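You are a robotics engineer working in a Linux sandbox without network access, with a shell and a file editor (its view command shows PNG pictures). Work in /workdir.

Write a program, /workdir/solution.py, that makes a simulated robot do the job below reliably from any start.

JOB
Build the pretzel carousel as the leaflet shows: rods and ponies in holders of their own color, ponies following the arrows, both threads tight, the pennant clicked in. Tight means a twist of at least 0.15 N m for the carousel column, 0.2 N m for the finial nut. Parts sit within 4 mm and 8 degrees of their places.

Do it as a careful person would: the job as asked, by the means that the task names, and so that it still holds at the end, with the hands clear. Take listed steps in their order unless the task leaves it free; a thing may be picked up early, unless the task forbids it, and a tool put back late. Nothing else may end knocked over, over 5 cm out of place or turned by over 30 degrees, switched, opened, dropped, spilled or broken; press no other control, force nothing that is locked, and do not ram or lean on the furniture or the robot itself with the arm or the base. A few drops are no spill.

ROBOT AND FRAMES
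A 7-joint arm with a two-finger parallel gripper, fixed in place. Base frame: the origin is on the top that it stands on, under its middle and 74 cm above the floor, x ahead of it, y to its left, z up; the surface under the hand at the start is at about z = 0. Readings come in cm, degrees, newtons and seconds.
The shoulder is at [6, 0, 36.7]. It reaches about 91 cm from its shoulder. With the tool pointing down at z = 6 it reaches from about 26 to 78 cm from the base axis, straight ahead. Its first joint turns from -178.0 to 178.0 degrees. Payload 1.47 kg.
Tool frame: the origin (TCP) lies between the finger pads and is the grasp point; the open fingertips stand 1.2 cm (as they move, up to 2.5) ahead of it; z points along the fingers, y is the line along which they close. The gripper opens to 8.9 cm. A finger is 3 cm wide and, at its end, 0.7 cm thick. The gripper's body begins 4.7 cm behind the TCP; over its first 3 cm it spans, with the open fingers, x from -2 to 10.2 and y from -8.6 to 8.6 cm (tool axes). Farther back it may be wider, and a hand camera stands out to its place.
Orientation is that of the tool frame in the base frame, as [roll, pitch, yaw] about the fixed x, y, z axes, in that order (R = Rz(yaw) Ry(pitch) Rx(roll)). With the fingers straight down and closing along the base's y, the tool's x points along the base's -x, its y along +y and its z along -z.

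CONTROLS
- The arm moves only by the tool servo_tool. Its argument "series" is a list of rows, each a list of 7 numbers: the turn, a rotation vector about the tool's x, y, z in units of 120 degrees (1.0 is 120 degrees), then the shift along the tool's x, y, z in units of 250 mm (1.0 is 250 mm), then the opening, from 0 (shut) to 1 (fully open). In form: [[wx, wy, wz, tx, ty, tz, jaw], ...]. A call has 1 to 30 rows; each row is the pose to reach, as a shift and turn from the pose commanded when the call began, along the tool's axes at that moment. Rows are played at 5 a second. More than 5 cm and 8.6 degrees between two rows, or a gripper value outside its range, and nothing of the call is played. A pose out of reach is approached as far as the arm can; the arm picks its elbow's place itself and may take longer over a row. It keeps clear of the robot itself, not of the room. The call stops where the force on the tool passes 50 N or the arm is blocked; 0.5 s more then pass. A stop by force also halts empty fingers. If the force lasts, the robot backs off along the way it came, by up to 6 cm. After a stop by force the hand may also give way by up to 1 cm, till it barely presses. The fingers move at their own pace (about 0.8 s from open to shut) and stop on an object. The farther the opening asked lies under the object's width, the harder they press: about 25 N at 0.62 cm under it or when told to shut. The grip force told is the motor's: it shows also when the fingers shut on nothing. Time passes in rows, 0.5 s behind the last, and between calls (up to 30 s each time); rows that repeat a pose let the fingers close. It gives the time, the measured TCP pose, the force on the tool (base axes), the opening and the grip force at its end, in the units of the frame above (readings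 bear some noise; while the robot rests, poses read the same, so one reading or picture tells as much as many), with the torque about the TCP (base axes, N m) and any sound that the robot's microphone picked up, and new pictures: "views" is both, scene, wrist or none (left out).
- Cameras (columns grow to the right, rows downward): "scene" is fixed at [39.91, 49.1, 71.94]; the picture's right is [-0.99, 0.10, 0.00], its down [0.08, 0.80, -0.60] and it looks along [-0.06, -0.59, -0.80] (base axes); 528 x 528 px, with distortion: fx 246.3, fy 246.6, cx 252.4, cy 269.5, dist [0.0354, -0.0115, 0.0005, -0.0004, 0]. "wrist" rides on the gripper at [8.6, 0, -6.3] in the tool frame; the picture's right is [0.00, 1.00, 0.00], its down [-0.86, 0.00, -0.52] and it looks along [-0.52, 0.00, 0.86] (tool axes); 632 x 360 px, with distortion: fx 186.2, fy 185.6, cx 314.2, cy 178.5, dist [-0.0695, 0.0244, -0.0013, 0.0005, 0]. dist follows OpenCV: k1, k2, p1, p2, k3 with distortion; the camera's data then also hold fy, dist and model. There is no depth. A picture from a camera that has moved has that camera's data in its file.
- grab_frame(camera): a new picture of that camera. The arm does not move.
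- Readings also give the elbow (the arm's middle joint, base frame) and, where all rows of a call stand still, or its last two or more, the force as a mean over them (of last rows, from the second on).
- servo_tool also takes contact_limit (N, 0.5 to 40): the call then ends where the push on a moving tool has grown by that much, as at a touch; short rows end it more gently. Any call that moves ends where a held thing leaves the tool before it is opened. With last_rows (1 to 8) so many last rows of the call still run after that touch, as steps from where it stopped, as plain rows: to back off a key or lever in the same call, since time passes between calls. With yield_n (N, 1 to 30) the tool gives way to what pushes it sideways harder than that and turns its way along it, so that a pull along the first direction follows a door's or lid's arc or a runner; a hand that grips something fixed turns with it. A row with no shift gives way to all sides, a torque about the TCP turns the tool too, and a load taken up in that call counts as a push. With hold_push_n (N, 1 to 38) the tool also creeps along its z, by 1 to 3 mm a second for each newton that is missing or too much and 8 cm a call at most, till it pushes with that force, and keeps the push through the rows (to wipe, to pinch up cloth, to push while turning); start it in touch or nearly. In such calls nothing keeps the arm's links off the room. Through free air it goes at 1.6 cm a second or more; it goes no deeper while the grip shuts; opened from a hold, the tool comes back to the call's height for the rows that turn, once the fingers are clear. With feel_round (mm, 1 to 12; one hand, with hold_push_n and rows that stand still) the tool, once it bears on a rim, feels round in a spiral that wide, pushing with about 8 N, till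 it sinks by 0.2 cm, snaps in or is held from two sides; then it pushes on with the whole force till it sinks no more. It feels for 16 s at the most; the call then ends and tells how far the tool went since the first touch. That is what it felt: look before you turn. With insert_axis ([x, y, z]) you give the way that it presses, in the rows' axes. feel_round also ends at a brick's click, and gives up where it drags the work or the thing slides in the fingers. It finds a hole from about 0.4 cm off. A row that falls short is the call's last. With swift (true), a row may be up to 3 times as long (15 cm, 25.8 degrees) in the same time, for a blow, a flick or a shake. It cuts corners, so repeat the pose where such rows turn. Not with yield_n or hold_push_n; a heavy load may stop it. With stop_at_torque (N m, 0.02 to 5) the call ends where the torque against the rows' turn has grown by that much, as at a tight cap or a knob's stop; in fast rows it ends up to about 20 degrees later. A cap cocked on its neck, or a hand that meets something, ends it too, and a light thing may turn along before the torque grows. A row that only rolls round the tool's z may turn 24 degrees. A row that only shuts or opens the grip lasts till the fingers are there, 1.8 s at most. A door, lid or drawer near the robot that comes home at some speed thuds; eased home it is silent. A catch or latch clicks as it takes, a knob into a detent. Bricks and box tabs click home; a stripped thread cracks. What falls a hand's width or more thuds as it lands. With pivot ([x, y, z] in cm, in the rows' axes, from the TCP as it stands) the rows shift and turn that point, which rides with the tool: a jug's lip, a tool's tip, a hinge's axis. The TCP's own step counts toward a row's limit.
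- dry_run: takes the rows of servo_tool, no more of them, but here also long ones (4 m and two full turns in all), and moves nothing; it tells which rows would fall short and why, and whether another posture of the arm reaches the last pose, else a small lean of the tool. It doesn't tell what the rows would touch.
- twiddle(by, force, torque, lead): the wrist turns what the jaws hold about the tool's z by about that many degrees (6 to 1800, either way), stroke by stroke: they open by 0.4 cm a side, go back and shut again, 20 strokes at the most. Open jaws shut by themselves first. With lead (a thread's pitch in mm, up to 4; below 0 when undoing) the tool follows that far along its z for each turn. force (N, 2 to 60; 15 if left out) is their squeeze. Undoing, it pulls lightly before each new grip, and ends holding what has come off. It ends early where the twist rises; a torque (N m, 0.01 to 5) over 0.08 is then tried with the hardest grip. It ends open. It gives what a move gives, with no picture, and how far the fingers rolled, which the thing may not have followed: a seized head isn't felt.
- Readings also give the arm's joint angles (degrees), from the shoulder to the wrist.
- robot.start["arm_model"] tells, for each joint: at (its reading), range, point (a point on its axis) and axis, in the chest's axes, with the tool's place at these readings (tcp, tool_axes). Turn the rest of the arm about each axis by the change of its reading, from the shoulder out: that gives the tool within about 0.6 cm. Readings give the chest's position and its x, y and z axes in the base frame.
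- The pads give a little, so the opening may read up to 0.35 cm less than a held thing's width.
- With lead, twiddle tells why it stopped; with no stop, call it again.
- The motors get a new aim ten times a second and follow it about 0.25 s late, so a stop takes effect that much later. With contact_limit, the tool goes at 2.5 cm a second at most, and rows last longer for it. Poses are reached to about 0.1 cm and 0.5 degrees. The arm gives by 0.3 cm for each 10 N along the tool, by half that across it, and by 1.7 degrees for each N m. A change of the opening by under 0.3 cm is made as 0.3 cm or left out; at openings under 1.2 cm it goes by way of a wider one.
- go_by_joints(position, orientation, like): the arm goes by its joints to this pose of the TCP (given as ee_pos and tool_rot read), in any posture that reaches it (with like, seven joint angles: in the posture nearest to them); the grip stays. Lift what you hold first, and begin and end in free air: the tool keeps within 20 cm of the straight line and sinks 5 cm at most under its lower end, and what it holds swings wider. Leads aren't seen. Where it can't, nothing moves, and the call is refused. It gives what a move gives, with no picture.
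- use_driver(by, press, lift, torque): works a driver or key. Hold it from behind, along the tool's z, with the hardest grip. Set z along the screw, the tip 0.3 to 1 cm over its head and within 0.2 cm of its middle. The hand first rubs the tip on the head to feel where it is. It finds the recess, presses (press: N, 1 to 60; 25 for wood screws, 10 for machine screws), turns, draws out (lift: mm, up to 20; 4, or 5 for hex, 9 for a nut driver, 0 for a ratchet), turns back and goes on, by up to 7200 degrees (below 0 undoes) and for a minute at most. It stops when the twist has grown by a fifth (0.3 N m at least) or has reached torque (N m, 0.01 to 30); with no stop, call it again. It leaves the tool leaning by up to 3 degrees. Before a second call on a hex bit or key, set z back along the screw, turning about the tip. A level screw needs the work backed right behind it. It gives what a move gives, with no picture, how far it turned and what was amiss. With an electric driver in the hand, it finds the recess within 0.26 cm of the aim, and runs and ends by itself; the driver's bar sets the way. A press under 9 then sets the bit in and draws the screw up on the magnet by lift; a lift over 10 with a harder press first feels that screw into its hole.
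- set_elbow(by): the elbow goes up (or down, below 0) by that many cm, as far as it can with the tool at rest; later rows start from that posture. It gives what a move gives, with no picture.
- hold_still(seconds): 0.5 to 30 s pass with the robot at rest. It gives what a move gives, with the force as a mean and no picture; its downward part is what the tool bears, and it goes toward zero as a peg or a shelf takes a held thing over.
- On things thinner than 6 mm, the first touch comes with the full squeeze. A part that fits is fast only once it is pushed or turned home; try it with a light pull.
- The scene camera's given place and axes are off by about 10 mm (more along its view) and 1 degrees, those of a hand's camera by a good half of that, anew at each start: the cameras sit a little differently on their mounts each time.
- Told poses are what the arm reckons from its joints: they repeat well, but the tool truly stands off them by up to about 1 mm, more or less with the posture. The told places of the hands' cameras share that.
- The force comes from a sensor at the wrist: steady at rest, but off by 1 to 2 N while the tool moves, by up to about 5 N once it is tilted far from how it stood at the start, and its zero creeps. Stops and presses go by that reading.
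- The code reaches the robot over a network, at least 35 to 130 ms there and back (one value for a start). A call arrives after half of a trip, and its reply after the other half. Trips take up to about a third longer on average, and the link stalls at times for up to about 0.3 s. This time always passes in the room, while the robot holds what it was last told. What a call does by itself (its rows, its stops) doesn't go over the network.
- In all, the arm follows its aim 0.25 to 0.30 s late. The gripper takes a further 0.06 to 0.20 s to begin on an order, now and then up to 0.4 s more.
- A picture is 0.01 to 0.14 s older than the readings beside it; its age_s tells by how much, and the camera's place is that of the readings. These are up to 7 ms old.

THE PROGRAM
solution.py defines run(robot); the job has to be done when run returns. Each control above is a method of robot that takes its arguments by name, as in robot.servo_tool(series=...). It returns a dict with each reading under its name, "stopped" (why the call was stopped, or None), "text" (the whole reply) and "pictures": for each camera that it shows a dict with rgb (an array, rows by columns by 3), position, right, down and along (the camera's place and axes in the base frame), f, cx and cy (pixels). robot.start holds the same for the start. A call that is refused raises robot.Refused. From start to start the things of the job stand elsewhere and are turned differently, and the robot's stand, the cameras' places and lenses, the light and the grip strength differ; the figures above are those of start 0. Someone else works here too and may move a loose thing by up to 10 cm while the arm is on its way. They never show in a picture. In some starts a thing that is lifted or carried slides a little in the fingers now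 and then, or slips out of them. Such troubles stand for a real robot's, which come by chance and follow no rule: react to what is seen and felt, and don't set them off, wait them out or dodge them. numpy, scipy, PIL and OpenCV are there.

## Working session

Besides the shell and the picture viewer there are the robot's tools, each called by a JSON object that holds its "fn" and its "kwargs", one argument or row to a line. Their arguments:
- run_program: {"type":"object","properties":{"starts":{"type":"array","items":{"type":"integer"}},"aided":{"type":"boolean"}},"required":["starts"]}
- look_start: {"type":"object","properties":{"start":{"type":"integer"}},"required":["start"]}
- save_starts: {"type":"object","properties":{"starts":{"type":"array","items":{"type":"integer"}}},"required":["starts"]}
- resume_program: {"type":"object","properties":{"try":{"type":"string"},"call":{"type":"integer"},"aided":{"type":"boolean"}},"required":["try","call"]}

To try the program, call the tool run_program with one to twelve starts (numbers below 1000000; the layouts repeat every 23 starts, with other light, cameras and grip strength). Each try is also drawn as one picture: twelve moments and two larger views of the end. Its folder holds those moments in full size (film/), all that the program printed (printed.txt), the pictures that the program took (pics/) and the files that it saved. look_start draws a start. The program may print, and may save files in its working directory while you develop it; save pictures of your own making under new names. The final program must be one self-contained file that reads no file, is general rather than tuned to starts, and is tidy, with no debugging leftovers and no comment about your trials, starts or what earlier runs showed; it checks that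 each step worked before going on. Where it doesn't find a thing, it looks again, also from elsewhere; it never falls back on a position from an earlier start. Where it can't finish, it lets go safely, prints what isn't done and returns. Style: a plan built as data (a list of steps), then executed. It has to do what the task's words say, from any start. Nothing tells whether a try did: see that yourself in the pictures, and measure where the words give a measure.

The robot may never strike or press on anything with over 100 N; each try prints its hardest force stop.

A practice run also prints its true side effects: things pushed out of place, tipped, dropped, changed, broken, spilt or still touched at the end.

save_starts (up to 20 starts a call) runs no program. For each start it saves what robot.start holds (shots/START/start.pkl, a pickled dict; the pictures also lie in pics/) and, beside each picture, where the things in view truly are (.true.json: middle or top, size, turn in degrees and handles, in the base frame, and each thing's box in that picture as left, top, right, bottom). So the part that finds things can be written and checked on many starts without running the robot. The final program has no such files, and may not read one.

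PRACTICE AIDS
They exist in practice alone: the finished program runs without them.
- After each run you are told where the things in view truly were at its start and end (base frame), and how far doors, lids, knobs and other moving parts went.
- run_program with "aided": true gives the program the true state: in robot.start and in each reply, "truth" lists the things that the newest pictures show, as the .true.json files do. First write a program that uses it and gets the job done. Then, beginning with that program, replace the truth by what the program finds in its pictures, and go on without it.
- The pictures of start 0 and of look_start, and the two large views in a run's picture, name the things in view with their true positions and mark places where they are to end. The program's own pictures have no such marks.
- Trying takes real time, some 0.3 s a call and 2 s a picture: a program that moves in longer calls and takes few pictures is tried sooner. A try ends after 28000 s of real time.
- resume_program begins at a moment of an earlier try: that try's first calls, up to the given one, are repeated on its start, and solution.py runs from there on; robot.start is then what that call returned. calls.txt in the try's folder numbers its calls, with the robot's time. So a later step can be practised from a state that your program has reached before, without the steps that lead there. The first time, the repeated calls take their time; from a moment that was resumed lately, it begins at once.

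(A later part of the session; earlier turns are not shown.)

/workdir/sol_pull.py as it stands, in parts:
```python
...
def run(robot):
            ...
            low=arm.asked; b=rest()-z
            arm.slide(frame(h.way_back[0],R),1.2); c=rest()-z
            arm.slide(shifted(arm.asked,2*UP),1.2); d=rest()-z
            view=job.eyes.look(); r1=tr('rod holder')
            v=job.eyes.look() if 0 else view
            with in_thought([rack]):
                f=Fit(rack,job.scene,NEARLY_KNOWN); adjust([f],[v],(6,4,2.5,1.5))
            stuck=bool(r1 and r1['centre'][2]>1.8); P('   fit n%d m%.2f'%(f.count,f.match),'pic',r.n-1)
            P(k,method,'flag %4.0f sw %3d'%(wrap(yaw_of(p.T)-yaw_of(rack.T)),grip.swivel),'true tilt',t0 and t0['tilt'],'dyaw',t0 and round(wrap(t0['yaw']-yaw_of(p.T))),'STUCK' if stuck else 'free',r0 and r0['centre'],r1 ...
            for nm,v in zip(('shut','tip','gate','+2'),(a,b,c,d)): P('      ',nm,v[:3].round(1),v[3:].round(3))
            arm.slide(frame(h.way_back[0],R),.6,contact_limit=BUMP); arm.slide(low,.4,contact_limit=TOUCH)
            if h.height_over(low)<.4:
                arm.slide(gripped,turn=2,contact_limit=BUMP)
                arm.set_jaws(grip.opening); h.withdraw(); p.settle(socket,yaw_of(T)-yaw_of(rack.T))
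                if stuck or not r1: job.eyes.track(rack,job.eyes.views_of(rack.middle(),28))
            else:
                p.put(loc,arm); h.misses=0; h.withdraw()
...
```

```bash
cd /workdir && cp lib.py solution.py; for d in runs/079*; do echo $d; grep '^##' $d/log.txt | cut -c4- | grep -v '^ *shut\|^ *tip' | tr -s ' ' | awk '/^ fit/{printf "\n"} {printf "%s |",$0}' | sed 's/true tilt/tt/; s/\[ /[/g' | cut -c1-260; done
```

```text
runs/079_start1117
0 trouble things don't stand as planned |
 fit n89 m0.60 pic 28 |1 B flag -180 sw 0 tt None dyaw None free None None | gate [-0.1 0.1 -0.1] [-0.013 -0.007 -0.003] | +2 [-0.2 0. 0.1] [0.013 -0.023 -0.007] |
 fit n42 m0.43 pic 32 |2 J flag 179 sw -55 tt None dyaw None free None None | gate [0.3 0. -0.2] [-0.01 0.033 -0.037] | +2 [0. 0. 0.] [0.01 0.007 -0.013] |
 fit n38 m1.00 pic 36 |3 A flag 125 sw -35 tt None dyaw None free None None | gate [-0.1 -0.4 -0.2] [0.04 -0.01 -0.003] | +2 [-0.1 0.1 -0.2] [-0.017 -0.003 0. ] |
 fit n37 m0.97 pic 40 |4 B flag 94 sw 0 tt None dyaw None free None None | gate [0.2 0.2 -0.2] [-0.053 0.02 -0.017] | +2 [0.2 0.5 -0.2] [-0.073 0.027 -0.027] |
 fit n77 m0.60 pic 44 |5 J flag 94 sw 0 tt None dyaw None free None None | gate [0. -0.1 -1.1] [-0.08 -0.01 0.003] | +2 [0. -0.1 -1. ] [-0.097 -0.013 0.007] |
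 fit n81 m1.00 pic 51 |6 A flag 95 sw 0 tt None dyaw None free None None | gate [0.3 0.1 -0.1] [0. 0.043 0.023] | +2 [0.2 0.3 -0.3] [-0.01 0.027 0.017] |
 fit n79 m0.41 pic 55 |7 B flag 97 sw -55 tt None dyaw None free None None | gate [0.3 0.1 -0.1] [-0.013 0.047 0. ] | +2 [0.2 0.2 -0.3] [0.003 0.013 -0.007] |
 fit n9 m0.67 pic 59 |8 J flag 34 sw 55 tt None dyaw None free None None | gate [-0.1 0.1 -1.4] [-0.04 0.003 -0.007] | +2 [-0. -0.1 -0.9] [-0.043 0.003 0. ] |
 fit n29 m0.38 pic 63 |9 A flag 85 sw 0 tt None dyaw None free None None | gate [0.2 -0.1 -0.1] [0.023 0.027 -0.01 ] | +2 [0.1 0.1 -0.1] [-0.007 0.013 -0.01 ] |
 fit n85 m0.88 pic 67 |10 B flag 81 sw 0 tt None dyaw None free None None | gate [0.3 -0.2 -0.1] [0.017 0.03 0.02 ] | +2 [0. -0.1 -0.3] [0.037 0. -0.003] |
 fit n76 m0.14 pic 71 |11 J flag 81 sw 55 tt None dyaw None free None None | gate [-0.3 -0.2 -1.5] [-0.067 -0.047 -0.01 ] | +2 [-0.5 0.1 -1.4] [-0.09 -0.087 -0.02 ] |
 fit n8 m0.88 pic 75 |12 A flag 138 sw -55 tt None dyaw None free None None | gate [-0.1 0.1 -0.2] [-0.02 -0.013 0.01 ] | +2 [0.3 0.2 -0.2] [-0.037 0.04 -0.03 ] |
 fit n17 m1.00 pic 79 |13 B flag 87 sw 0 tt None dyaw None free None None | gate [-0.1 -0. -0.3] [0.007 -0.023 -0.007] | +2 [-0.3 0. -0.2] [-0.003 -0.053 0. ] |
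 fit n21 m0.71 pic 83 |14 J flag 86 sw 35 tt None dyaw None free None None | gate [-0.1 0.1 -1.4] [-0.137 -0.033 -0.007] | +2 [-0.3 0.1 -1.3] [-0.06 -0.033 0.007] |
runs/079_start1124
0 trouble the fingers don't get round the pennant |
 fit n85 m0.72 pic 35 |1 B flag 177 sw 0 tt None dyaw None free None None | gate [0. 0. -0.2] [-0.003 -0.007 -0.007] | +2 [0. -0.1 -0.2] [-0.007 -0.007 -0.003] |
 fit n78 m0.54 pic 39 |2 J flag 173 sw -35 tt None dyaw None free None None | gate [0.1 -0. -0.1] [0.003 0.017 -0.017] | +2 [-0. -0.1 0. ] [0. -0.007 -0.013] |
 fit n83 m1.00 pic 43 |3 A flag 139 sw -35 tt None dyaw None free None None | gate [0. -0.1 -0.3] [0.037 -0.01 0. ] | +2 [0.1 -0.1 -0.3] [0.037 -0.003 0. ] |
 fit n65 m0.37 pic 50 |4 B flag 93 sw -35 tt None dyaw None free None None | gate [0.1 0.1 -0.2] [-0.013 0.023 0.003] | +2 [0.1 0. -0.1] [0.007 0.003 0.007] |
 fit n43 m0.95 pic 54 |5 J flag 64 sw 35 tt None dyaw None free None None | gate [-0.1 0.1 -0.2] [-0.023 -0.007 0.013] | +2 [0. 0.1 -0.1] [-0.01 0.01 -0.003] |
 fit n82 m0.98 pic 58 |6 A flag 98 sw 0 tt None dyaw None free None None | gate [0.1 -0.1 -0.1] [0.023 0. 0.01 ] | +2 [0.1 -0. -0.2] [0.017 -0.003 0.007] |
 fit n70 m0.81 pic 62 |7 B flag 99 sw -35 tt None dyaw None free None None | gate [0. 0.1 -0. ] [-0.02 0.003 -0.01 ] | +2 [-0. -0.1 0.1] [0.01 0.003 0.003] |
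 fit n57 m0.74 pic 66 |8 J flag 65 sw -35 tt None dyaw None free None None | gate [0.1 -0.2 -1.7] [-0.097 0.157 0.003] | +2 [0. -0.3 -0.1] [0.053 0.017 -0.003] |9 trouble the pennant is not where it was |
runs/079_start1125

 fit n44 m0.93 pic 27 |0 A flag 179 sw -55 tt None dyaw None free None None | gate [0. 0.1 0. ] [-0.023 -0.003 0.003] | +2 [-0.2 -0. -0.2] [0. -0.02 -0.013] |
 fit n34 m0.94 pic 31 |1 B flag 122 sw -55 tt None dyaw None free None None | gate [0.2 -0.4 -0.4] [0.08 0.027 -0.007] | +2 [0.2 -0. -0.5] [0.033 0.027 0.01 ] |2 trouble things don't stand as planned |
 fit n40 m0.60 pic 37 |3 A flag 72 sw 35 tt None dyaw None free None None | gate [0.1 -0.1 -0. ] [0.003 0.007 -0.007] | +2 [-0.1 -0.2 -0.2] [0.04 0.003 -0.017] |
 fit n37 m0.89 pic 41 |4 B flag 101 sw -35 tt None dyaw None free None None | gate [-0.4 -0.1 -0.3] [0.023 -0.05 -0.047] | +2 [-0.3 0.3 -0.1] [-0.023 -0.05 -0.03 ] |
 fit n78 m0.45 pic 45 |5 J flag 68 sw 0 tt None dyaw None free None None | gate [-0.3 0. -1. ] [0.057 -0.017 0.013] | +2 [-0.3 -0. -1.3] [0.08 0.007 0.023] |5 trouble the pennant doesn't go in |
 fit n41 m0.51 pic 59 |6 A flag 2 sw 55 tt None dyaw None free None None | gate [-0.2 -0.1 -0.1] [0.01 -0.027 -0.023] | +2 [-0.4 0. -0.1] [-0.003 -0.047 -0.037] |7 trouble the fingers don't get round the pennant |
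 fit n41 m0.17 pic 74 |8 J flag 51 sw 55 tt None dyaw None free None None | gate [-0.2 0. -1.6] [0.027 -0.003 -0.007] | +2 [-0.1 -0.2 -1.2] [0.057 0.013 -0.013] |
 fit n42 m1.00 pic 78 |9 A flag 100 sw 0 tt None dyaw None free None None | gate [0.1 -0.3 -0.2] [0.043 0.023 -0.02 ] | +2 [0. -0.2 -0.1] [0.033 0.007 -0.02 ] |
 fit n38 m0.95 pic 82 |10 B flag 96 sw 0 tt None dyaw None free None None | gate [-0.3 0.1 -0. ] [-0.007 -0.037 -0.007] | +2 [-0.2 0. -0.2] [0.01 -0.02 -0.013] |
 fit n40 m0.50 pic 86 |11 J flag 93 sw 0 tt None dyaw None free None None | gate [0. -0.1 -1.5] [0.033 0.05 -0.007] | +2 [0. -0. -1.3] [0.077 0.083 -0.017] |12 trouble the pennant is not where it was |
 fit n25 m0.88 pic 106 |13 B flag 45 sw 55 tt None dyaw None free None None | gate [-0.2 0.3 -0.4] [-0.05 -0.03 -0.003] | +2 [-0.2 0.4 -0.2] [-0.06 -0.033 -0.007] |
 fit n42 m1.00 pic 110 |14 J flag 97 sw 0 tt None dyaw None free None None | gate [-0. -0. -0.3] [0.013 0.007 -0.01 ] | +2 [0.1 -0.1 -0.5] [0.033 0.043 -0.007] |
runs/079_start1134

 fit n15 m0.80 pic 27 |0 A flag -177 sw -55 tt None dyaw None free None None | gate [0.1 -0. -0.2] [0.003 0.003 -0.003] | +2 [0.1 -0.2 -0.2] [0.023 0. 0.003] |
 fit n11 m0.91 pic 31 |1 B flag 133 sw -35 tt None dyaw None free None None | gate [0.1 0. -0.3] [-0.02 -0.017 -0.01 ] | +2 [0.1 -0.1 -0.2] [0.003 0.003 0.007] |
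 fit n44 m0.57 pic 35 |2 J flag 103 sw -35 tt None dyaw None free None None | gate [-0.3 0. -1.2] [0.01 -0.023 0. ] | +2 [0.2 -0. -1.1] [-0.003 -0.05 0.003] |3 trouble things don't stand as planned |
 fit n42 m0.98 pic 41 |4 B flag 75 sw 55 tt None dyaw None free None None | gate [0.1 -0.1 -0.2] [0.023 0.013 0.02 ] | +2 [0.1 0.1 -0.3] [0.007 0.01 0.01 ] |
 fit n71 m0.14 pic 45 |5 J flag 131 sw -55 tt None dyaw None free None None | gate [0.3 -0.1 -1.4] [0.023 -0.003 -0.01 ] | +2 [0. -0.2 -1.5] [0.013 -0.073 -0.017] |5 trouble the rod rack is not where it was |6 trouble things don't stand as planned |
 fit n12 m1.00 pic 53 |7 B flag 86 sw 0 tt None dyaw None free None None | gate [0.1 0. -0.3] [-0.013 0.007 -0.007] | +2 [0.1 0. -0.3] [-0.01 0.013 -0.007] |
 fit n42 m0.07 pic 57 |8 J flag 86 sw 0 tt None dyaw None free None None | gate [0.4 0.1 -1.2] [-0.023 -0.027 -0.007] | +2 [0.2 0. -1.1] [-0.01 -0.02 -0.003] |9 trouble things don't stand as planned |10 trouble things don't stand as planned |
 fit n54 m0.85 pic 68 |11 J flag -91 sw -35 tt None dyaw None free None None | gate [-0.2 0. 0. ] [0. -0.043 -0.017] | +2 [0. 0.2 0.1] [-0.027 -0.01 0.003] |
 fit n83 m0.82 pic 72 |12 A flag -130 sw -35 tt None dyaw None free None None | gate [0. 0. -0.3] [0.02 0. -0.007] | +2 [-0.1 0. -0.3] [0.03 -0.013 -0.003] |
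 fit n100 m0.38 pic 76 |13 B flag -165 sw 0 tt None dyaw None free None None | gate [-0.1 0.1 -0.3] [-0.01 -0.003 0. ] | +2 [0.1 0.2 -0.4] [-0.027 0.02 0.013] |
 fit n55 m0.87 pic 83 |14 J flag -89 sw 35 tt None dyaw None free None None | gate [-0.1 -0.2 -0.3] [0.043 -0.013 -0.02 ] | +2 [-0. -0.1 -0.3] [0.02 -0.02 -0.003] |
```

```bash
cd /workdir && cat src/c_view.py | sed -n 1,105p; sed -n 1,75p src/h_search.py; head -c 700 runs/077_start1132/pics/$(ls runs/077_start1132/pics | grep json | sed -n 40p)
```

```text
# ---------------------------------------------------------------- pictures

ROD_COLOURS = ("pink", "white")
PONY_COLOURS = ("blue", "yellow", "purple")

# Relative to the table top: the two ends of a stretch in (greenness, blueness), and bounds of lightness.
COLOURS = {"table": ((0.0, 0.02), (-0.015, -0.05), -9, 9),
           "white": ((-0.11, -0.08), (-0.16, -0.21), -0.15, 9),
           "pink": ((-0.27, -0.2), (-0.48, -0.33), -0.5, 9),
           "brown": ((-0.15, -0.25), (-0.17, -0.47), -9, -0.25),
           "wood": ((-0.05, -0.3), (-0.05, -0.43), -0.7, 9),
           "brass": ((0.02, -0.43), (0.32, -0.85), -9, 9),
           "yellow": ((0.14, -0.56), (0.32, -0.85), -9, 9),
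           "blue": ((-0.11, 0.04), (-0.07, 0.2), -9, 9),
           "purple": ((-0.3, -0.08), (-0.48, -0.04), -9, 9),
           "green": ((0.12, 0.03), (0.45, 0.35), -9, 9),
           "dark": ((-0.13, -0.1), (-0.15, -0.15), -9, -0.7)}
MIXED = {"candy": ROD_COLOURS, "paint": PONY_COLOURS + ("brass",), "baked": ("brown", "wood")}


def likenesses(tone):
    """From 0 to 1 for each named colour: how well tones, taken relative to the table's, agree with it."""
    apart = {}
    for colour, (a, b, darkest, lightest) in COLOURS.items():
        d, stretch = tone[..., :2] - np.float32(a), np.float32(b) - np.float32(a)
        d -= np.clip(d @ stretch / (stretch @ stretch), 0, 1)[..., None] * stretch
        beyond = np.maximum(0, np.maximum(darkest - tone[..., 2], tone[..., 2] - lightest))
        apart[colour] = (d[..., 0] ** 2 + d[..., 1] ** 2) / 0.045 ** 2 + (beyond / 0.12) ** 2
    nearest = np.min(list(apart.values()), axis=0)
    likeness = {colour: np.exp(0.44 * nearest - 0.5 * d) for colour, d in apart.items()}
    return likeness | {name: np.max([likeness[c] for c in colours], axis=0) for name, colours in MIXED.items()}


def tones(rgb):
    """Greenness, blueness and lightness, as logarithms."""
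    r, g, b = np.moveaxis(np.log(rgb + 4), -1, 0)
    return np.stack([g - (r + b) / 2, (b - r) / 2, (r + g + b) / 3], axis=-1)


def is_teal(tone):
    return (tone[..., 0] > 0.06) & (tone[..., 0] < 0.25) & (tone[..., 1] > 0) & (tone[..., 1] < 0.3)


class View:
    """One picture with its camera, and the blocks of the gripper and its load that stand in it."""

    def __init__(self, picture, mount=np.eye(4), gripper=Blocks(), load=Blocks(), teal_before=(0.13, 0.11, 4.85)):
        self.rgb = np.asarray(picture["rgb"])
        u, _, vt = np.linalg.svd(np.array([picture["right"], picture["down"], picture["along"]], float).T)
        self.told = frame(picture["position"], u @ vt)
        self.T = self.told @ mount
        self.focal = np.array([picture["f"], picture.get("fy", picture["f"])], float)
        self.centre = np.array([picture["cx"], picture["cy"]], float)
        self.dist = np.array(picture.get("dist", np.zeros(5)), float)
        self.gripper, self.hand = gripper, gripper + load
        self.smooth = cv2.GaussianBlur(np.float32(self.rgb), (0, 0), 0.6)
        tone = tones(self.smooth)
        teal = is_teal(tone)
        self.teal = np.median(tone[teal], axis=0) if teal.mean() > 0.05 else teal_before
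        self.tone = (tone - self.teal).astype(np.float32)

    @property
    def eye(self):
        return self.T[:3, 3]

    def colours(self):
        return {colour: np.uint8(255 * likeness) for colour, likeness in likenesses(self.tone).items()}

    def likeness(self, colour):
        return self.colours[colour] / np.float32(255)

    def project(self, P, T=None):
        """Pixels of the points; far outside the picture for what lies behind or beside the camera."""
        q = apply(inv(self.T if T is None else T), P)
        depth = np.maximum(q[..., 2], 1e-3)
        x, y = np.clip(q[..., 0] / depth, -2.4, 2.4), np.clip(q[..., 1] / depth, -1.6, 1.6)
        k1, k2, p1, p2, k3 = self.dist[:5]
        r2 = x * x + y * y
        gain = 1 + r2 * (k1 + r2 * (k2 + r2 * k3))
        uv = np.stack([x * gain + 2 * p1 * x * y + p2 * (r2 + 2 * x * x),
                       y * gain + p1 * (r2 + 2 * y * y) + 2 * p2 * x * y], axis=-1) * self.focal + self.centre
        return np.where(((q[..., 2] > 1e-3) & (np.abs(x) < 2.4) & (np.abs(y) < 1.6))[..., None], uv, -1e3)

    def inside(self, uv, border=3):
        rows, columns = self.rgb.shape[:2]
        return ((uv >= border) & (uv < np.array([columns, rows]) - 1 - border)).all(axis=-1)

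    def rays(self, uv):
        camera = np.array([[self.focal[0], 0, self.centre[0]], [0, self.focal[1], self.centre[1]], [0, 0, 1]])
        n = cv2.undistortPointsIter(np.asarray(uv, float).reshape(-1, 1, 2), camera, self.dist, None, None,
                                    (cv2.TERM_CRITERIA_COUNT, 20, 0)).reshape(-1, 2)
        return np.c_[n, np.ones(len(n))] @ self.T[:3, :3].T


def sample(image, uv):
    """Values of an image at the pixels uv (any shape), interpolated."""
    flat_uv = uv.reshape(-1, 2).astype(np.float32)
    n = len(flat_uv)
    padded = np.zeros((n // 1000 + 1, 1000, 2), np.float32)
    padded.reshape(-1, 2)[:n] = flat_uv
    out = cv2.remap(image, padded, None, cv2.INTER_LINEAR, borderMode=cv2.BORDER_REPLICATE)
    return out.reshape((-1,) + image.shape[2:])[:n].reshape(uv.shape[:-1] + image.shape[2:])


# ---------------------------------------------------------------- finding things by their colours

CELL = 0.5
BORDER = 70


def colour_spots(things):
    """The things' coloured points that show from above, in groups of one colour (base frame)."""
    spots = collections.defaultdict(list)
    for thing in things:
        cover = bulk(other for other in things if other is not thing)
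        for k, (colour, P) in enumerate(thing.painted(thing.shape.spots + thing.marks)):
            shown = ~cover.hides(thing.T[:3, 3] + 500 * UP, P + 0.3 * UP)
            if shown.any() and not (colour == "green" and thing.host):
                spots[colour, thing.name, k].append(P[shown])
    return [(key[0], np.concatenate(P)) for key, P in spots.items()]


def tones_at(P, views, hiders):
    """The tones of those points that the views show."""
    seen = []
    for view in views:
        uv = view.project(P)
        seen.append(sample(view.tone, uv[view.inside(uv) & ~(hiders + view.hand).hides(view.eye, P, 0.1)]))
    return np.concatenate(seen)


def agreement(colour, P, views, hiders):
    """Mean likeness of points to a colour; the less the views show of them, the nearer to a half."""
    likeness = likenesses(tones_at(P, views, hiders))[colour]
    return (likeness.sum() + 0.25) / (len(likeness) + 0.5)


def clear_of(hiders, view):
    """A picture that is 1 where the view shows neither the hand nor the hiders."""
    rows, columns = view.rgb.shape[:2]
    rays = view.rays(grid(np.arange(2, columns, 4), np.arange(2, rows, 4))[..., :2])
    ends = view.eye + rays * (view.eye[2] / np.maximum(-rays[:, 2:], 0.2))
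    hidden = (view.hand + hiders).hides(view.eye, ends, 0.4).reshape(-1, len(range(2, rows, 4))).T
    return cv2.resize(1 - hidden.astype(np.float32), (columns, rows))


def tumbled_poses(thing, views, others, places):
    """Poses, any way up and at any of the places, that bring the thing's coloured points onto their colours.
    Other things may hide it, and those of its own colour must not be taken for it."""
    alike, rng = bulk(other for other in others if other.colour == thing.colour), np.random.default_rng(0)
    masks = [(clear_of(alike, view), 0.25 * (1 - clear_of(STAND + bulk(others), view))) for view in views]
    middle = np.concatenate([P for _, P in thing.shape.body]).mean(axis=0)
    groups = [(P - middle, [np.maximum(shown * view.likeness(colour), doubt) for view, (shown, doubt) in zip(views, masks)])
              for (colour, _), (_, P) in zip(thing.painted(thing.shape.body), thing.shape.body)]

    def agreeing(P, pictures):
        pixels = (view.project(P) for view in views)
        seen = [np.where(view.inside(uv), sample(picture, uv), 0.25).mean(axis=-1)
                for view, picture, uv in zip(views, pictures, pixels)]
        return np.log(0.1 + np.array(seen)).mean(axis=0)

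    def score(p, turns):
        spread = [p[:, None] + P @ turns.as_matrix().transpose(0, 2, 1) for P, _ in groups]
        return sum(len(P[0]) * (agreeing(P, pictures) + np.minimum(0, P[..., 2].min(axis=1)))
                   for P, (_, pictures) in zip(spread, groups))

    seeds = places[np.argsort(-agreeing(places[:, None], groups[0][1]))[:60]]
    p, turns = rng.choice(seeds, 12000) + rng.normal(0, 0.7, (12000, 3)), Rotation.from_quat(rng.normal(size=(12000, 4)))
    best = np.argsort(-score(p, turns))[:120]
    for scale in (0.5, 0.35, 0.25, 0.15, 0.1):
        best = np.repeat(best, 30)
        jolt = rng.normal(0, scale, (len(best), 6)) * (np.arange(len(best)) % 30 > 0)[:, None]
        p, turns = p[best] + jolt[:, :3], Rotation.from_rotvec(0.5 * jolt[:, 3:]) * turns[best]
        scores = score(p, turns)
        best = np.arange(0, len(p), 30) + scores.reshape(-1, 30).argmax(axis=1)
    poses, body = [], np.concatenate([P for _, P in thing.shape.body])
    for k in best[np.argsort(-scores[best])]:
        T = frame(p[k], turns[int(k)].as_matrix()) @ frame(-middle)
        if all(np.abs(apply(T, body) - apply(other, body)).max() > 1 for other in poses):
{"position": [45.85, 13.38, 32.84], "right": [-0.4265, -0.9045, -0.0012], "down": [-0.624, 0.2932, 0.7243], "along": [-0.6547, 0.3097, -0.6895], "f": 186.2, "cx": 314.2, "cy": 178.5, "fy": 185.6, "dist": [-0.0695, 0.0244, -0.0013, 0.0005, 0], "model": "radial", "age_s": 0.048}
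```

```bash
cd /workdir && wc -l src/*.py && cat src/n_hands.py
```

```text
    38 src/0_head.py
   170 src/a_kin.py
   153 src/b_solids.py
   105 src/c_view.py
    94 src/d_body.py
    61 src/e_table.py
   269 src/f_shapes.py
   234 src/g_fit.py
   131 src/h_search.py
   152 src/i_motion.py
    76 src/j_arm.py
    83 src/k_mover.py
   287 src/l_eyes.py
   306 src/m_plan.py
   276 src/n_hands.py
    62 src/p_kit.py
   201 src/q_job.py
  2698 total
# ---------------------------------------------------------------- taking and putting

TOUCH = 3.0
BUMP = 7.0
NUDGES = [(0, 0, 0), (0.13, 0, 0), (-0.13, 0, 0), (0, 0.13, 0), (0, -0.13, 0), (0.24, 0, 0), (-0.24, 0, 0)]


class Hands:
    """Takes things and puts them in their seats, by sight and by touch."""

    def __init__(self, eyes, planner):
        self.eyes, self.planner, self.mover, self.arm = eyes, planner, eyes.mover, eyes.arm
        self.grip, self.misses, self.last_aim, self.way_back = Grip(np.eye(4), 0, 0), 0, np.eye(4), []

    def checked(self, goal):
        """The goal, provided it is near enough to the one that was planned for."""
        if norm((goal - self.last_aim)[:3, 3]) > 1.2 or turn_between(goal, self.last_aim) > 9:
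            raise Trouble("things don't stand as planned")
        return goal

    def come_down(self, stance, aim):
        """Follows a stance's path down to its gate, toward the tool pose that aim() makes out; gives that pose."""
        tool, gate, clear = stance.path
        self.last_aim = tool
        if not self.mover.go(clear, stance.posture):
            raise NoWay("there is no free way")
        lift, out = (gate - tool)[:3, 3], (clear - gate)[:3, 3]
        self.way_back = [clear[:3, 3]]
        for offset in (lift + out * np.clip((3.5 - lift[2]) / norm(out), 0, 1), lift):
            goal = self.checked(aim())
            self.mover.approach(shifted(goal, offset), goal, BUMP)
            if norm((self.arm.T - shifted(goal, offset))[:3, 3]) > 1.2:
                raise Trouble("something is in the way")
        self.way_back.insert(0, goal[:3, 3] + lift)
        return goal

    def withdraw(self):
        """Goes back the way the hand came; where the arm is in its own way, with the elbow set anew."""
        while self.way_back:
            goal = frame(self.way_back.pop(0), self.arm.asked[:3, :3])
            for rise in (0, 0, 6, -12):
                if rise:
                    with contextlib.suppress(Trouble):
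                        self.arm.call("set_elbow", self.arm.asked, by=rise)
                if self.arm.slide(goal, 1.2) or self.arm.reading["stopped"]:
                    break

    def enclose(self, thing, grip, stance):
        """Brings the open fingers round a thing."""
        def aim():
            self.eyes.track(thing, [self.eyes.look()])
            return thing.T @ grip.pose

        self.arm.set_jaws(grip.opening)
        goal = self.come_down(stance, aim)
        if not self.arm.slide(goal, 0.4, contact_limit=TOUCH + 1) and norm((self.arm.T - goal)[:3, 3]) > 0.25 + grip.brush:
            raise Trouble(f"the fingers don't get round the {thing}", thing)
        self.grip = grip

    def holds(self):
        return abs(self.arm.width - self.grip.width) < 0.45 and self.arm.reading["gripper_force"] > 3

    def shut(self, thing):
        self.arm.set_jaws(self.grip.width - thing.shape.squeeze)
        if not self.holds():
            raise Missing(thing)

    def take(self, thing, grip, stance):
        self.enclose(thing, grip, stance)
        if thing.shape is PENNANT and not thing.seat:
            self.arm.slide(shifted(self.arm.T, -0.7 * UP), 0.1, contact_limit=TOUCH)
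        unloaded = self.arm.force[2]
        self.shut(thing)
        gripped = self.arm.T
        if thing.host and thing.host.shape is TRAY:
            self.arm.slide(frame(self.way_back[0], self.arm.asked[:3, :3]), 1.2)
            if unloaded - self.arm.force[2] > 1.15:
                self.arm.slide(gripped, 0.4, contact_limit=BUMP)
                raise Trouble(f"the {thing} is stuck in the {thing.host}", thing)
        off = untwist(inv(gripped) @ thing.T @ grip.pose) * (1, 0, 1, 0, 1, 0)
        thing.put(twist(off) @ inv(grip.pose) @ flat(0, 0, grip.swivel), self.arm, thing.rest)
        self.misses = 0
        self.withdraw()
        self.check_hold(thing)

    def drag(self, thing, move):
        """Draws a thing along the table under the shut fingertips, and looks at it anew."""
        stroke = (move.seat.pose - thing.T)[:3, 3]
        self.enclose(thing, move.grip, move.stances[0])
        self.press(TOUCH + 1, 1.5)
        self.arm.slide(shifted(self.arm.asked, stroke), 0.5, contact_limit=2 * BUMP)
        self.way_back.insert(0, self.arm.T[:3, 3] + 1.5 * UP)
        thing.lay(shifted(thing.T, stroke))
        self.withdraw()
        self.eyes.locate(thing, [])

    def check_hold(self, thing):
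        if not self.holds():
            raise Missing(thing)

    def height_over(self, goal):
        return (self.arm.T - goal)[2, 3]

    def touch_down(self, thing, goal, depth):
        """Goes down till the held thing bears; tells whether that is near the goal."""
        for push, pace in ((TOUCH, 0.1 if thing.shape is PONY else 0.25), (TOUCH + 1, 0.1)):
            if self.arm.slide(shifted(goal, -UP), pace, contact_limit=push):
                raise Trouble(f"nothing bears the {thing}")
            self.check_hold(thing)
            if self.height_over(goal) < depth / 2:
                return True
        return False

    def poke_round(self, thing, aim, seat):
        """Lifts the held thing off the rim and tries places close by; tells whether it went in."""
        for nudge in NUDGES:
            self.arm.slide(shifted(self.arm.asked, 0.5 * UP))
            target = shifted(self.checked(aim()), seat_pose(seat)[:3, :3] @ nudge)
            self.arm.slide(shifted(target, max(self.height_over(target), seat.depth + 0.3) * UP), contact_limit=BUMP)
            if self.touch_down(thing, target, seat.depth):
                return True
        return False

    def rock(self, thing, angle):
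        """Eases the held thing a little and tips it about its foot, in the plane of the pads."""
        foot = frame(thing.T[:3, 3], self.arm.T[:3, :3])
        tipped = foot @ frame(R=rot("y", angle)) @ inv(foot) @ self.arm.T
        self.arm.slide(shifted(tipped, 0.1 * UP), turn=2, contact_limit=BUMP)

    def reckon_aside(self, thing, distance, toward):
        """Notes that the held thing stands farther to one side than it seemed."""
        thing.local = inv(self.arm.T) @ shifted(thing.T, polar(distance, heading(toward)))

    def feel_round(self, thing, aim, seat):
        """Rubs the held thing round on the rim; tells whether it went in, though it may have slid in the fingers.
        The pennant may stand askew between the pads and jam, so it is also tried tipped both ways; it may also
        drop off the outside of its narrow rim."""
        goal, start = aim(), self.arm.T
        for angle in (0, 5, -10):
            if angle and thing.shape is PENNANT:
                self.rock(thing, angle)
            before = self.arm.T
            self.arm.play([np.zeros(6)] * 3, hold_push_n=5, feel_round=4, insert_axis=(-self.arm.T[2, :3]).tolist())
            self.check_hold(thing)
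            went, too_low = (self.arm.T - before)[:2, 3], self.height_over(start) < -1.15 or self.height_over(goal) < -0.5
            if thing.shape is PENNANT and too_low and norm(went) > 0.25:
                self.reckon_aside(thing, 1 - norm(went), went)
                return False
            if self.height_over(goal) < (1.8 if thing.shape in SLIM and self.arm.reading["stopped"] else seat.depth / 2):
                return True
        return False

    def lower(self, thing, seat, stance):
        """Lets the held thing down till it bears in the seat; gives its turn there."""
        turn = min(seat.turns, key=lambda turn: turn_between(seat_pose(seat, turn) @ inv(thing.local), stance.path[0]))

        def goal():
            return seat_pose(seat, turn) @ inv(thing.local)

        def aim():
            self.check_hold(thing)
            views = [self.eyes.look()]
            self.eyes.track_in_hand(thing, views)
            if seat.host and seat.host.shape in CARRIERS:
                self.eyes.track(seat.host, views, seat_pose(seat)[:3, 3])
            return shifted(goal(), self.eyes.hole_offset(seat, views))

        if seat.host and thing.shape in (GUIDE, CANOPY):
            self.eyes.track(seat.host, self.eyes.views_of(seat.host.T[:3, 3], 38, lean=0))
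        self.come_down(stance, aim)
        if not self.touch_down(thing, goal(), seat.depth) and self.height_over(aim()) > (seat.depth / 2 if seat.host else 2.5):
            search = self.poke_round if thing.shape is PONY else self.feel_round
            if not (seat.host and search(thing, aim, seat)):
                raise Trouble(f"the {thing} doesn't go in", seat.host)
        return turn

    def let_go(self, thing, seat, turn):
        thing.settle(seat, turn)
        self.arm.set_jaws(self.grip.opening)
        self.withdraw()

    def lay_down(self, thing):
        """Lays the held thing on the bare table, however it is held."""
        if not self.mover.go_to_any(self.planner.lay_downs(thing, self.mover.riders(), self.arm.joints), ESCAPES):
            raise NoWay(f"there is no place for the {thing}")
        self.last_aim, self.way_back = self.arm.T, [self.arm.T[:3, 3] + 2 * UP]
        self.release_below()

    def release_below(self):
        """Goes straight down till the hand or its load bears, lets go there and withdraws."""
        self.arm.slide(shifted(self.arm.T, -self.arm.T[2, 3] * UP), 0.4, contact_limit=TOUCH)
        self.arm.slide(shifted(self.arm.T, (0.15 if self.holds() else 1.5) * UP))
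        self.arm.set_jaws(self.grip.opening)
        for thing in self.arm.guests[:]:
            thing.lay(thing.T)
        self.withdraw()

    def plan_put_down(self, thing, seat):
        return self.planner.put_down(thing, self.grip._replace(pose=inv(thing.local)), seat, self.arm.joints, self.misses)

    def bring(self, thing, seat):
        """Takes a thing to its seat, by way of other places where it needs a new grip. Ends with it still held."""
        self.set_aside(keep=thing)
        for _ in range(6):
            if thing.held:
                move = self.plan_put_down(thing, seat)
            else:
                move = self.planner.opening_move(thing, seat, self.arm.joints)
                if not move:
                    break
                if not move.grip.width:
                    self.drag(thing, move)
                    continue
                self.take(thing, move.grip, move.stances[0])
            if move and move.seat is seat:
                return self.lower(thing, seat, move.stances[-1])
            self.put_away(thing, move)
        raise NoWay(f"no grip serves for the {thing}", None if thing.host else thing)

    def put_away(self, thing, move):
        """Puts the held thing into the move's seat, or on the table where there is none; there it is looked at anew."""
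        if move and move.seat:
            self.let_go(thing, move.seat, self.lower(thing, move.seat, move.stances[-1]))
        else:
            self.lay_down(thing)
        if not thing.host:
            self.eyes.locate(thing, [])

    def set_aside(self, keep=None):
        """Frees the hand of what it holds."""
        for thing in [thing for thing in self.arm.guests if thing is not keep]:
            self.put_away(thing, self.plan_put_down(thing, None))

    def back_out(self):
        """Breaks off what the hand was at; gives the thing that has left it, if one has."""
        dropped = None if self.holds() else next(iter(self.arm.guests), None)
        if self.arm.asked_width < self.grip.width and (dropped or not self.arm.guests):
            self.arm.set_jaws(self.grip.opening)
        if not dropped:
            self.planner.failed.append(self.last_aim)
            self.misses += 1
        self.withdraw()
        return dropped

    def press(self, force, most, done=lambda: False):
        """Pushes straight down, bit by bit, till done, or till the force or the longest way is reached."""
        start, zero = self.arm.T, self.arm.force[2]
        step = np.r_[-0.1 * start[2, :3], np.zeros(3)]
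        for _ in range(25):
            if done() or self.arm.force[2] - zero > force or (start - self.arm.T)[2, 3] > most:
                break
            self.arm.play([step, step])

    def wrench(self, thing, enough):
        """Turns the enclosed thing clockwise about its axis till the twist is enough; gives the twist that was felt."""
        def twist_now():
            lever = (self.arm.T - thing.T)[:3, 3] / 100
            return self.arm.reading["torque"][2] + np.cross(lever, self.arm.force)[2]

        def twist_at_rest():
            self.arm.play([np.zeros(6)])
            return twist_now()

        zero, felt = np.mean([twist_at_rest() for _ in range(4)]), [0.0, 0.0]
        self.shut(thing)
        start = shifted(self.arm.T, -0.1 * UP)
        for pose in self.planner.sweep(thing, start, self.arm.joints, self.grip.opening):
            self.arm.slide(pose, turn=1.6)
            felt.append(twist_now() - zero)
            if sorted(felt)[-2] > enough:
                break
        self.arm.set_jaws(self.grip.opening)
        self.arm.slide(shifted(start, 0.1 * UP))
        return sorted(felt)[-2]
```

```bash
cd /workdir && cat src/g_fit.py | sed -n 1,150p; cat src/p_kit.py
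```

```text
# ---------------------------------------------------------------- things and where they sit

# A place for a thing: 'turns' are the yaws that fit as well, 'lift' is how far above it the thing is free,
# 'depth' how far it goes in below the last rim that could hold it up, 'spins' whether the hand turns round there,
# 'guide' a loose plate that it passes on the way in.
Seat = collections.namedtuple("Seat", "host pose turns lift depth spins rest guide",
                              defaults=(ROUND, 1.0, 1.2, False, "upright", None))


class Thing:
    """Something on the table. Its pose is kept relative to its host, so it follows whatever it stands in.
    It is 'fast' once it is screwed or clicked to its host."""

    def __init__(self, name, shape, colour=None, berths=()):
        self.name, self.shape, self.colour, self.berths = name, shape, colour, berths
        self.host, self.local, self.seat, self.guests, self.marks = None, np.eye(4), None, [], []
        self.rest, self.fast = next(iter(shape.rests)), False

    def __str__(self):
        return f"{self.colour} {self.name}" if self.colour else self.name

    @property
    def T(self):
        return self.host.T @ self.local if self.host else self.local

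    @property
    def held(self):
        return self.host.held if isinstance(self.host, Thing) else self.host is not None

    def put(self, local, host=None, rest="upright", seat=None):
        if self.host:
            self.host.guests.remove(self)
        if host:
            host.guests.append(self)
        self.host, self.local, self.rest, self.seat = host, local, rest, seat
        return self

    def settle(self, seat, turn=0.0):
        return self.put(seat.pose @ flat(0, 0, turn), seat.host, seat.rest, seat)

    def lay(self, T, seats=()):
        """Takes a pose in which the thing was seen: in one of the seats, or else loose and named by its nearest rest."""
        for seat in seats:
            D = inv(seat_pose(seat)) @ T
            if norm(D[:2, 3]) < 0.45 and -1 < D[2, 3] < 0.45 and D[2, 2] > math.cos(math.radians(10)):
                aligned = seat.turns is ROUND or any(abs(wrap(yaw_of(D) - turn)) < 6 for turn in seat.turns)
                return self.put(inv(seat.host.T) @ T, seat.host, seat.rest, seat if aligned else seat._replace())
        spun = [T @ flat(0, 0, turn) for turn in (range(360) if self.shape.turns is ROUND else (0,))]
        rests = self.shape.rests
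        name, T = max(itertools.product(rests, spun), key=lambda way: rests[way[0]].pose[2, :3] @ way[1][2, :3])
        on_top, lift = T[2, 3] > rests[name].pose[2, 3] + 0.3, OUT_OF_GUIDE if self.shape is ROD and T[2, 2] > 0.85 else 3.0
        if self.shape is BASE and not on_top:
            T = flat(*T[:2, 3], yaw_of(T))
        return self.put(T, None, name, Seat(None, T, lift=lift) if on_top else None)

    def grips(self):
        """The grips for the way it lies; none where it lies askew."""
        pose, grips = self.shape.rests[self.rest]
        most_tilt = 25 if self.shape is BASE else 10
        return grips if pose[2, :3] @ self.T[2, :3] > math.cos(math.radians(most_tilt)) else []

    def painted(self, spots):
        """Coloured spots of its shape as (colour, points in the base frame)."""
        return [(self.colour if colour == "own" else colour, apply(self.T, P)) for colour, P in spots]

    def middle(self):
        return apply(self.T, self.shape.balls[:, :3]).mean(axis=0)

    def root(self):
        return self.host.root() if isinstance(self.host, Thing) else self

    def family(self):
        return [self] + [member for guest in self.guests for member in guest.family()]

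    def blocks(self):
        return self.shape.blocks.moved(self.T)


def bulk(things):
    return sum((thing.blocks() for thing in things), Blocks())


@contextlib.contextmanager
def in_thought(things):
    """Lets things be moved in the scene, and puts them back afterwards."""
    before = [(thing.local, thing.host, thing.rest, thing.seat) for thing in things]
    try:
        yield
    finally:
        for thing, state in zip(things, before):
            thing.put(*state)


def seat_pose(seat, turn=0.0):
    return (seat.host.T if seat.host else np.eye(4)) @ seat.pose @ flat(0, 0, turn)


class Scene:
    """The table and the things on it, as last seen."""

    def __init__(self):
        self.table, self.things, self.explored = None, [], False

    def others(self, things=()):
        return [thing for thing in self.things if thing not in things and not thing.held]

    def vacant(self, seats, thing):
        """Those of the seats that are free for a thing."""
        return [seat for seat in seats if not any(norm((other.T - seat_pose(seat))[:3, 3]) < 1
                                                  for other in self.others([thing, seat.host]))]

    def room_round(self, thing):
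        """How far a thing lies from all else."""
        return (self.table.room + bulk(self.others(thing.family()))).gap(moved_balls(thing.T, thing.shape.balls))

    def obstacles(self, without=()):
        return self.table.room + self.table.top + (bulk(self.others(without)) if self.explored else self.table.unexplored)

    def spots(self, thing, shoulder, rest="upright", apart=8):
        """Seats on the bare table: first those that are roomy, well off its edges and at a handy distance from the arm."""
        P = apply(self.table.T, grid(*(np.arange(-h, h, 2.0) for h in self.table.half)).reshape(-1, 3))
        balls = moved_balls(thing.shape.rests[rest].pose, thing.shape.balls)
        middle = (balls.min(axis=0) + balls.max(axis=0))[:2] / 2
        size = (np.linalg.norm(balls[:, :2] - middle, axis=1) + balls[:, 3]).max()
        blocks = self.table.room + bulk(self.others(thing.family()))
        foot, waist, head = (blocks.nearest(P + z * UP) for z in (1, 8, 20))
        foot, verge = np.minimum(foot, waist) - size, self.table.inset(P) - size
        cost = (((np.linalg.norm((P - shoulder)[:, :2], axis=1) - 44) / 12) ** 2 + 4 * np.maximum(0, 1 - head / 26)
                + 1.5 * np.maximum(0, 1 - foot / 8) + 4 * np.maximum(0, 1 - verge / 22)
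                + np.linalg.norm(P - thing.T[:3, 3], axis=1) / 50)
        cost[(foot < 1.5) | (verge < 3)] = np.inf
        while np.isfinite(cost.min()):
            p = P[np.argmin(cost)]
            cost[np.linalg.norm(P - p, axis=1) < apart] = np.inf
            if rest == "upright":
                yield Seat(None, flat(*p[:2], yaw_of(thing.T)))
                continue
            for yaw in heading(p - shoulder) + np.array([70, -70]):
                yield Seat(None, flat(*p[:2], yaw) @ flat(*-middle) @ thing.shape.rests[rest].pose, (0,), rest=rest)


# ---------------------------------------------------------------- fitting outlines to pictures

def seen_outline(things, view, hiders):
    """Points on the things' outlines that the view should show, their pixels and the outline's normals there."""
    rows = []
    for thing in things:
        for solid in thing.shape.solids:
            W = thing.T @ solid.T
            r = solid.outline(apply(inv(W), view.eye))
# ---------------------------------------------------------------- the kit and the plan

@dataclasses.dataclass
class Step:
    """Steps of one stage may be taken in any order; 'skill' is the method of Job that carries the step out."""
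    stage: int
    skill: str
    thing: Thing
    seat: Seat = None
    done: bool = False
    tries: int = 0
    put_off: int = 0

    def __str__(self):
        return f"{self.skill.replace('_', ' ')} the {self.thing}"


class Kit:
    """The things of the job, each in its holder. 'ride' is 0 where the arrows run counter-clockwise, else 180."""

    def __init__(self):
        self.base, self.column, self.guide = Thing("base", BASE), Thing("column", COLUMN), Thing("rod guide", GUIDE)
        self.canopy, self.nut = Thing("canopy", CANOPY), Thing("finial nut", NUT)
        self.rack, self.tray = Thing("rod rack", RACK), Thing("pony tray", TRAY)
        self.leaflet, self.peg_block = Thing("leaflet", LEAFLET), Thing("peg block", PEG_BLOCK)
        sockets = [Seat(self.rack, T, ROUND, 2.6, 1.8) for T in SOCKETS]
        stalls = [Seat(self.tray, T, (0, 180), 1.6, 0.95) for T in STALLS]
        perches = [Seat(self.rack, T @ flat(0, -2 * side) @ PONY.rests[name].pose, (0,), 1.0, 3.0, rest=name)
                   for T in PERCHES for name, side in FLANKS.items()]
        self.rods = [Thing("rod", ROD, "candy", sockets).settle(seat) for seat in sockets]
        self.ponies = [Thing("pony", PONY, "paint", stalls + perches).settle(seat) for seat in stalls]
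        socket = Seat(self.rack, PENNANT_SOCKET, ROUND, 1.8, 1.0)
        self.pennant = Thing("pennant", PENNANT, None, [socket]).settle(socket)
        self.loose = [self.base, self.leaflet, self.canopy, self.rack, self.tray, self.guide, self.peg_block,
                      self.column, self.nut]
        self.ride = 0


def make_plan(kit, shoulder):
    """The leaflet's steps. Rods and ponies go to holders of their own colour, those at a handy distance first."""
    def on_column(height, lift, depth, turns=ROUND, spins=False):
        return Seat(kit.base, flat(0, 0, 0, height), turns, lift, depth, spins)

    def matched(parts, holders):
        for part in sorted(parts, key=lambda part: awkwardness(part.T, shoulder)):
            yield part, holders.pop([colour for colour, _ in holders].index(part.colour))[1]

    colours = [colour for colour, _ in kit.base.marks]
    cups = [(colour, Seat(kit.base, T, ROUND, OUT_OF_GUIDE, 1.6, guide=kit.guide)) for colour, T in zip(colours[:6], CUPS)]
    slots = [(colour, Seat(kit.base, T, (kit.ride,), 2.0, 1.1)) for colour, T in zip(colours[6:], SLOTS)]
    return [Step(1, "make_room_round", kit.base),
            Step(2, "screw_on", kit.column, on_column(3.1, 1.8, 0.8, spins=True)),
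            Step(3, "seat", kit.guide, on_column(10.4, 10.3, 1.2, GUIDE.turns)),
            *(Step(4, "seat", rod, seat) for rod, seat in matched(kit.rods, cups)),
            *(Step(5, "seat", pony, seat) for pony, seat in matched(kit.ponies, slots)),
            Step(6, "look_over", kit.base),
            Step(7, "seat", kit.canopy, on_column(13.0, 7.7, 1.2)),
            Step(8, "screw_on", kit.nut, on_column(19.65, 1.0, 0.8, spins=True)),
            Step(9, "click_in", kit.pennant, on_column(20.6, 1.8, 0.6)),
            Step(10, "look_over", kit.base)]
```

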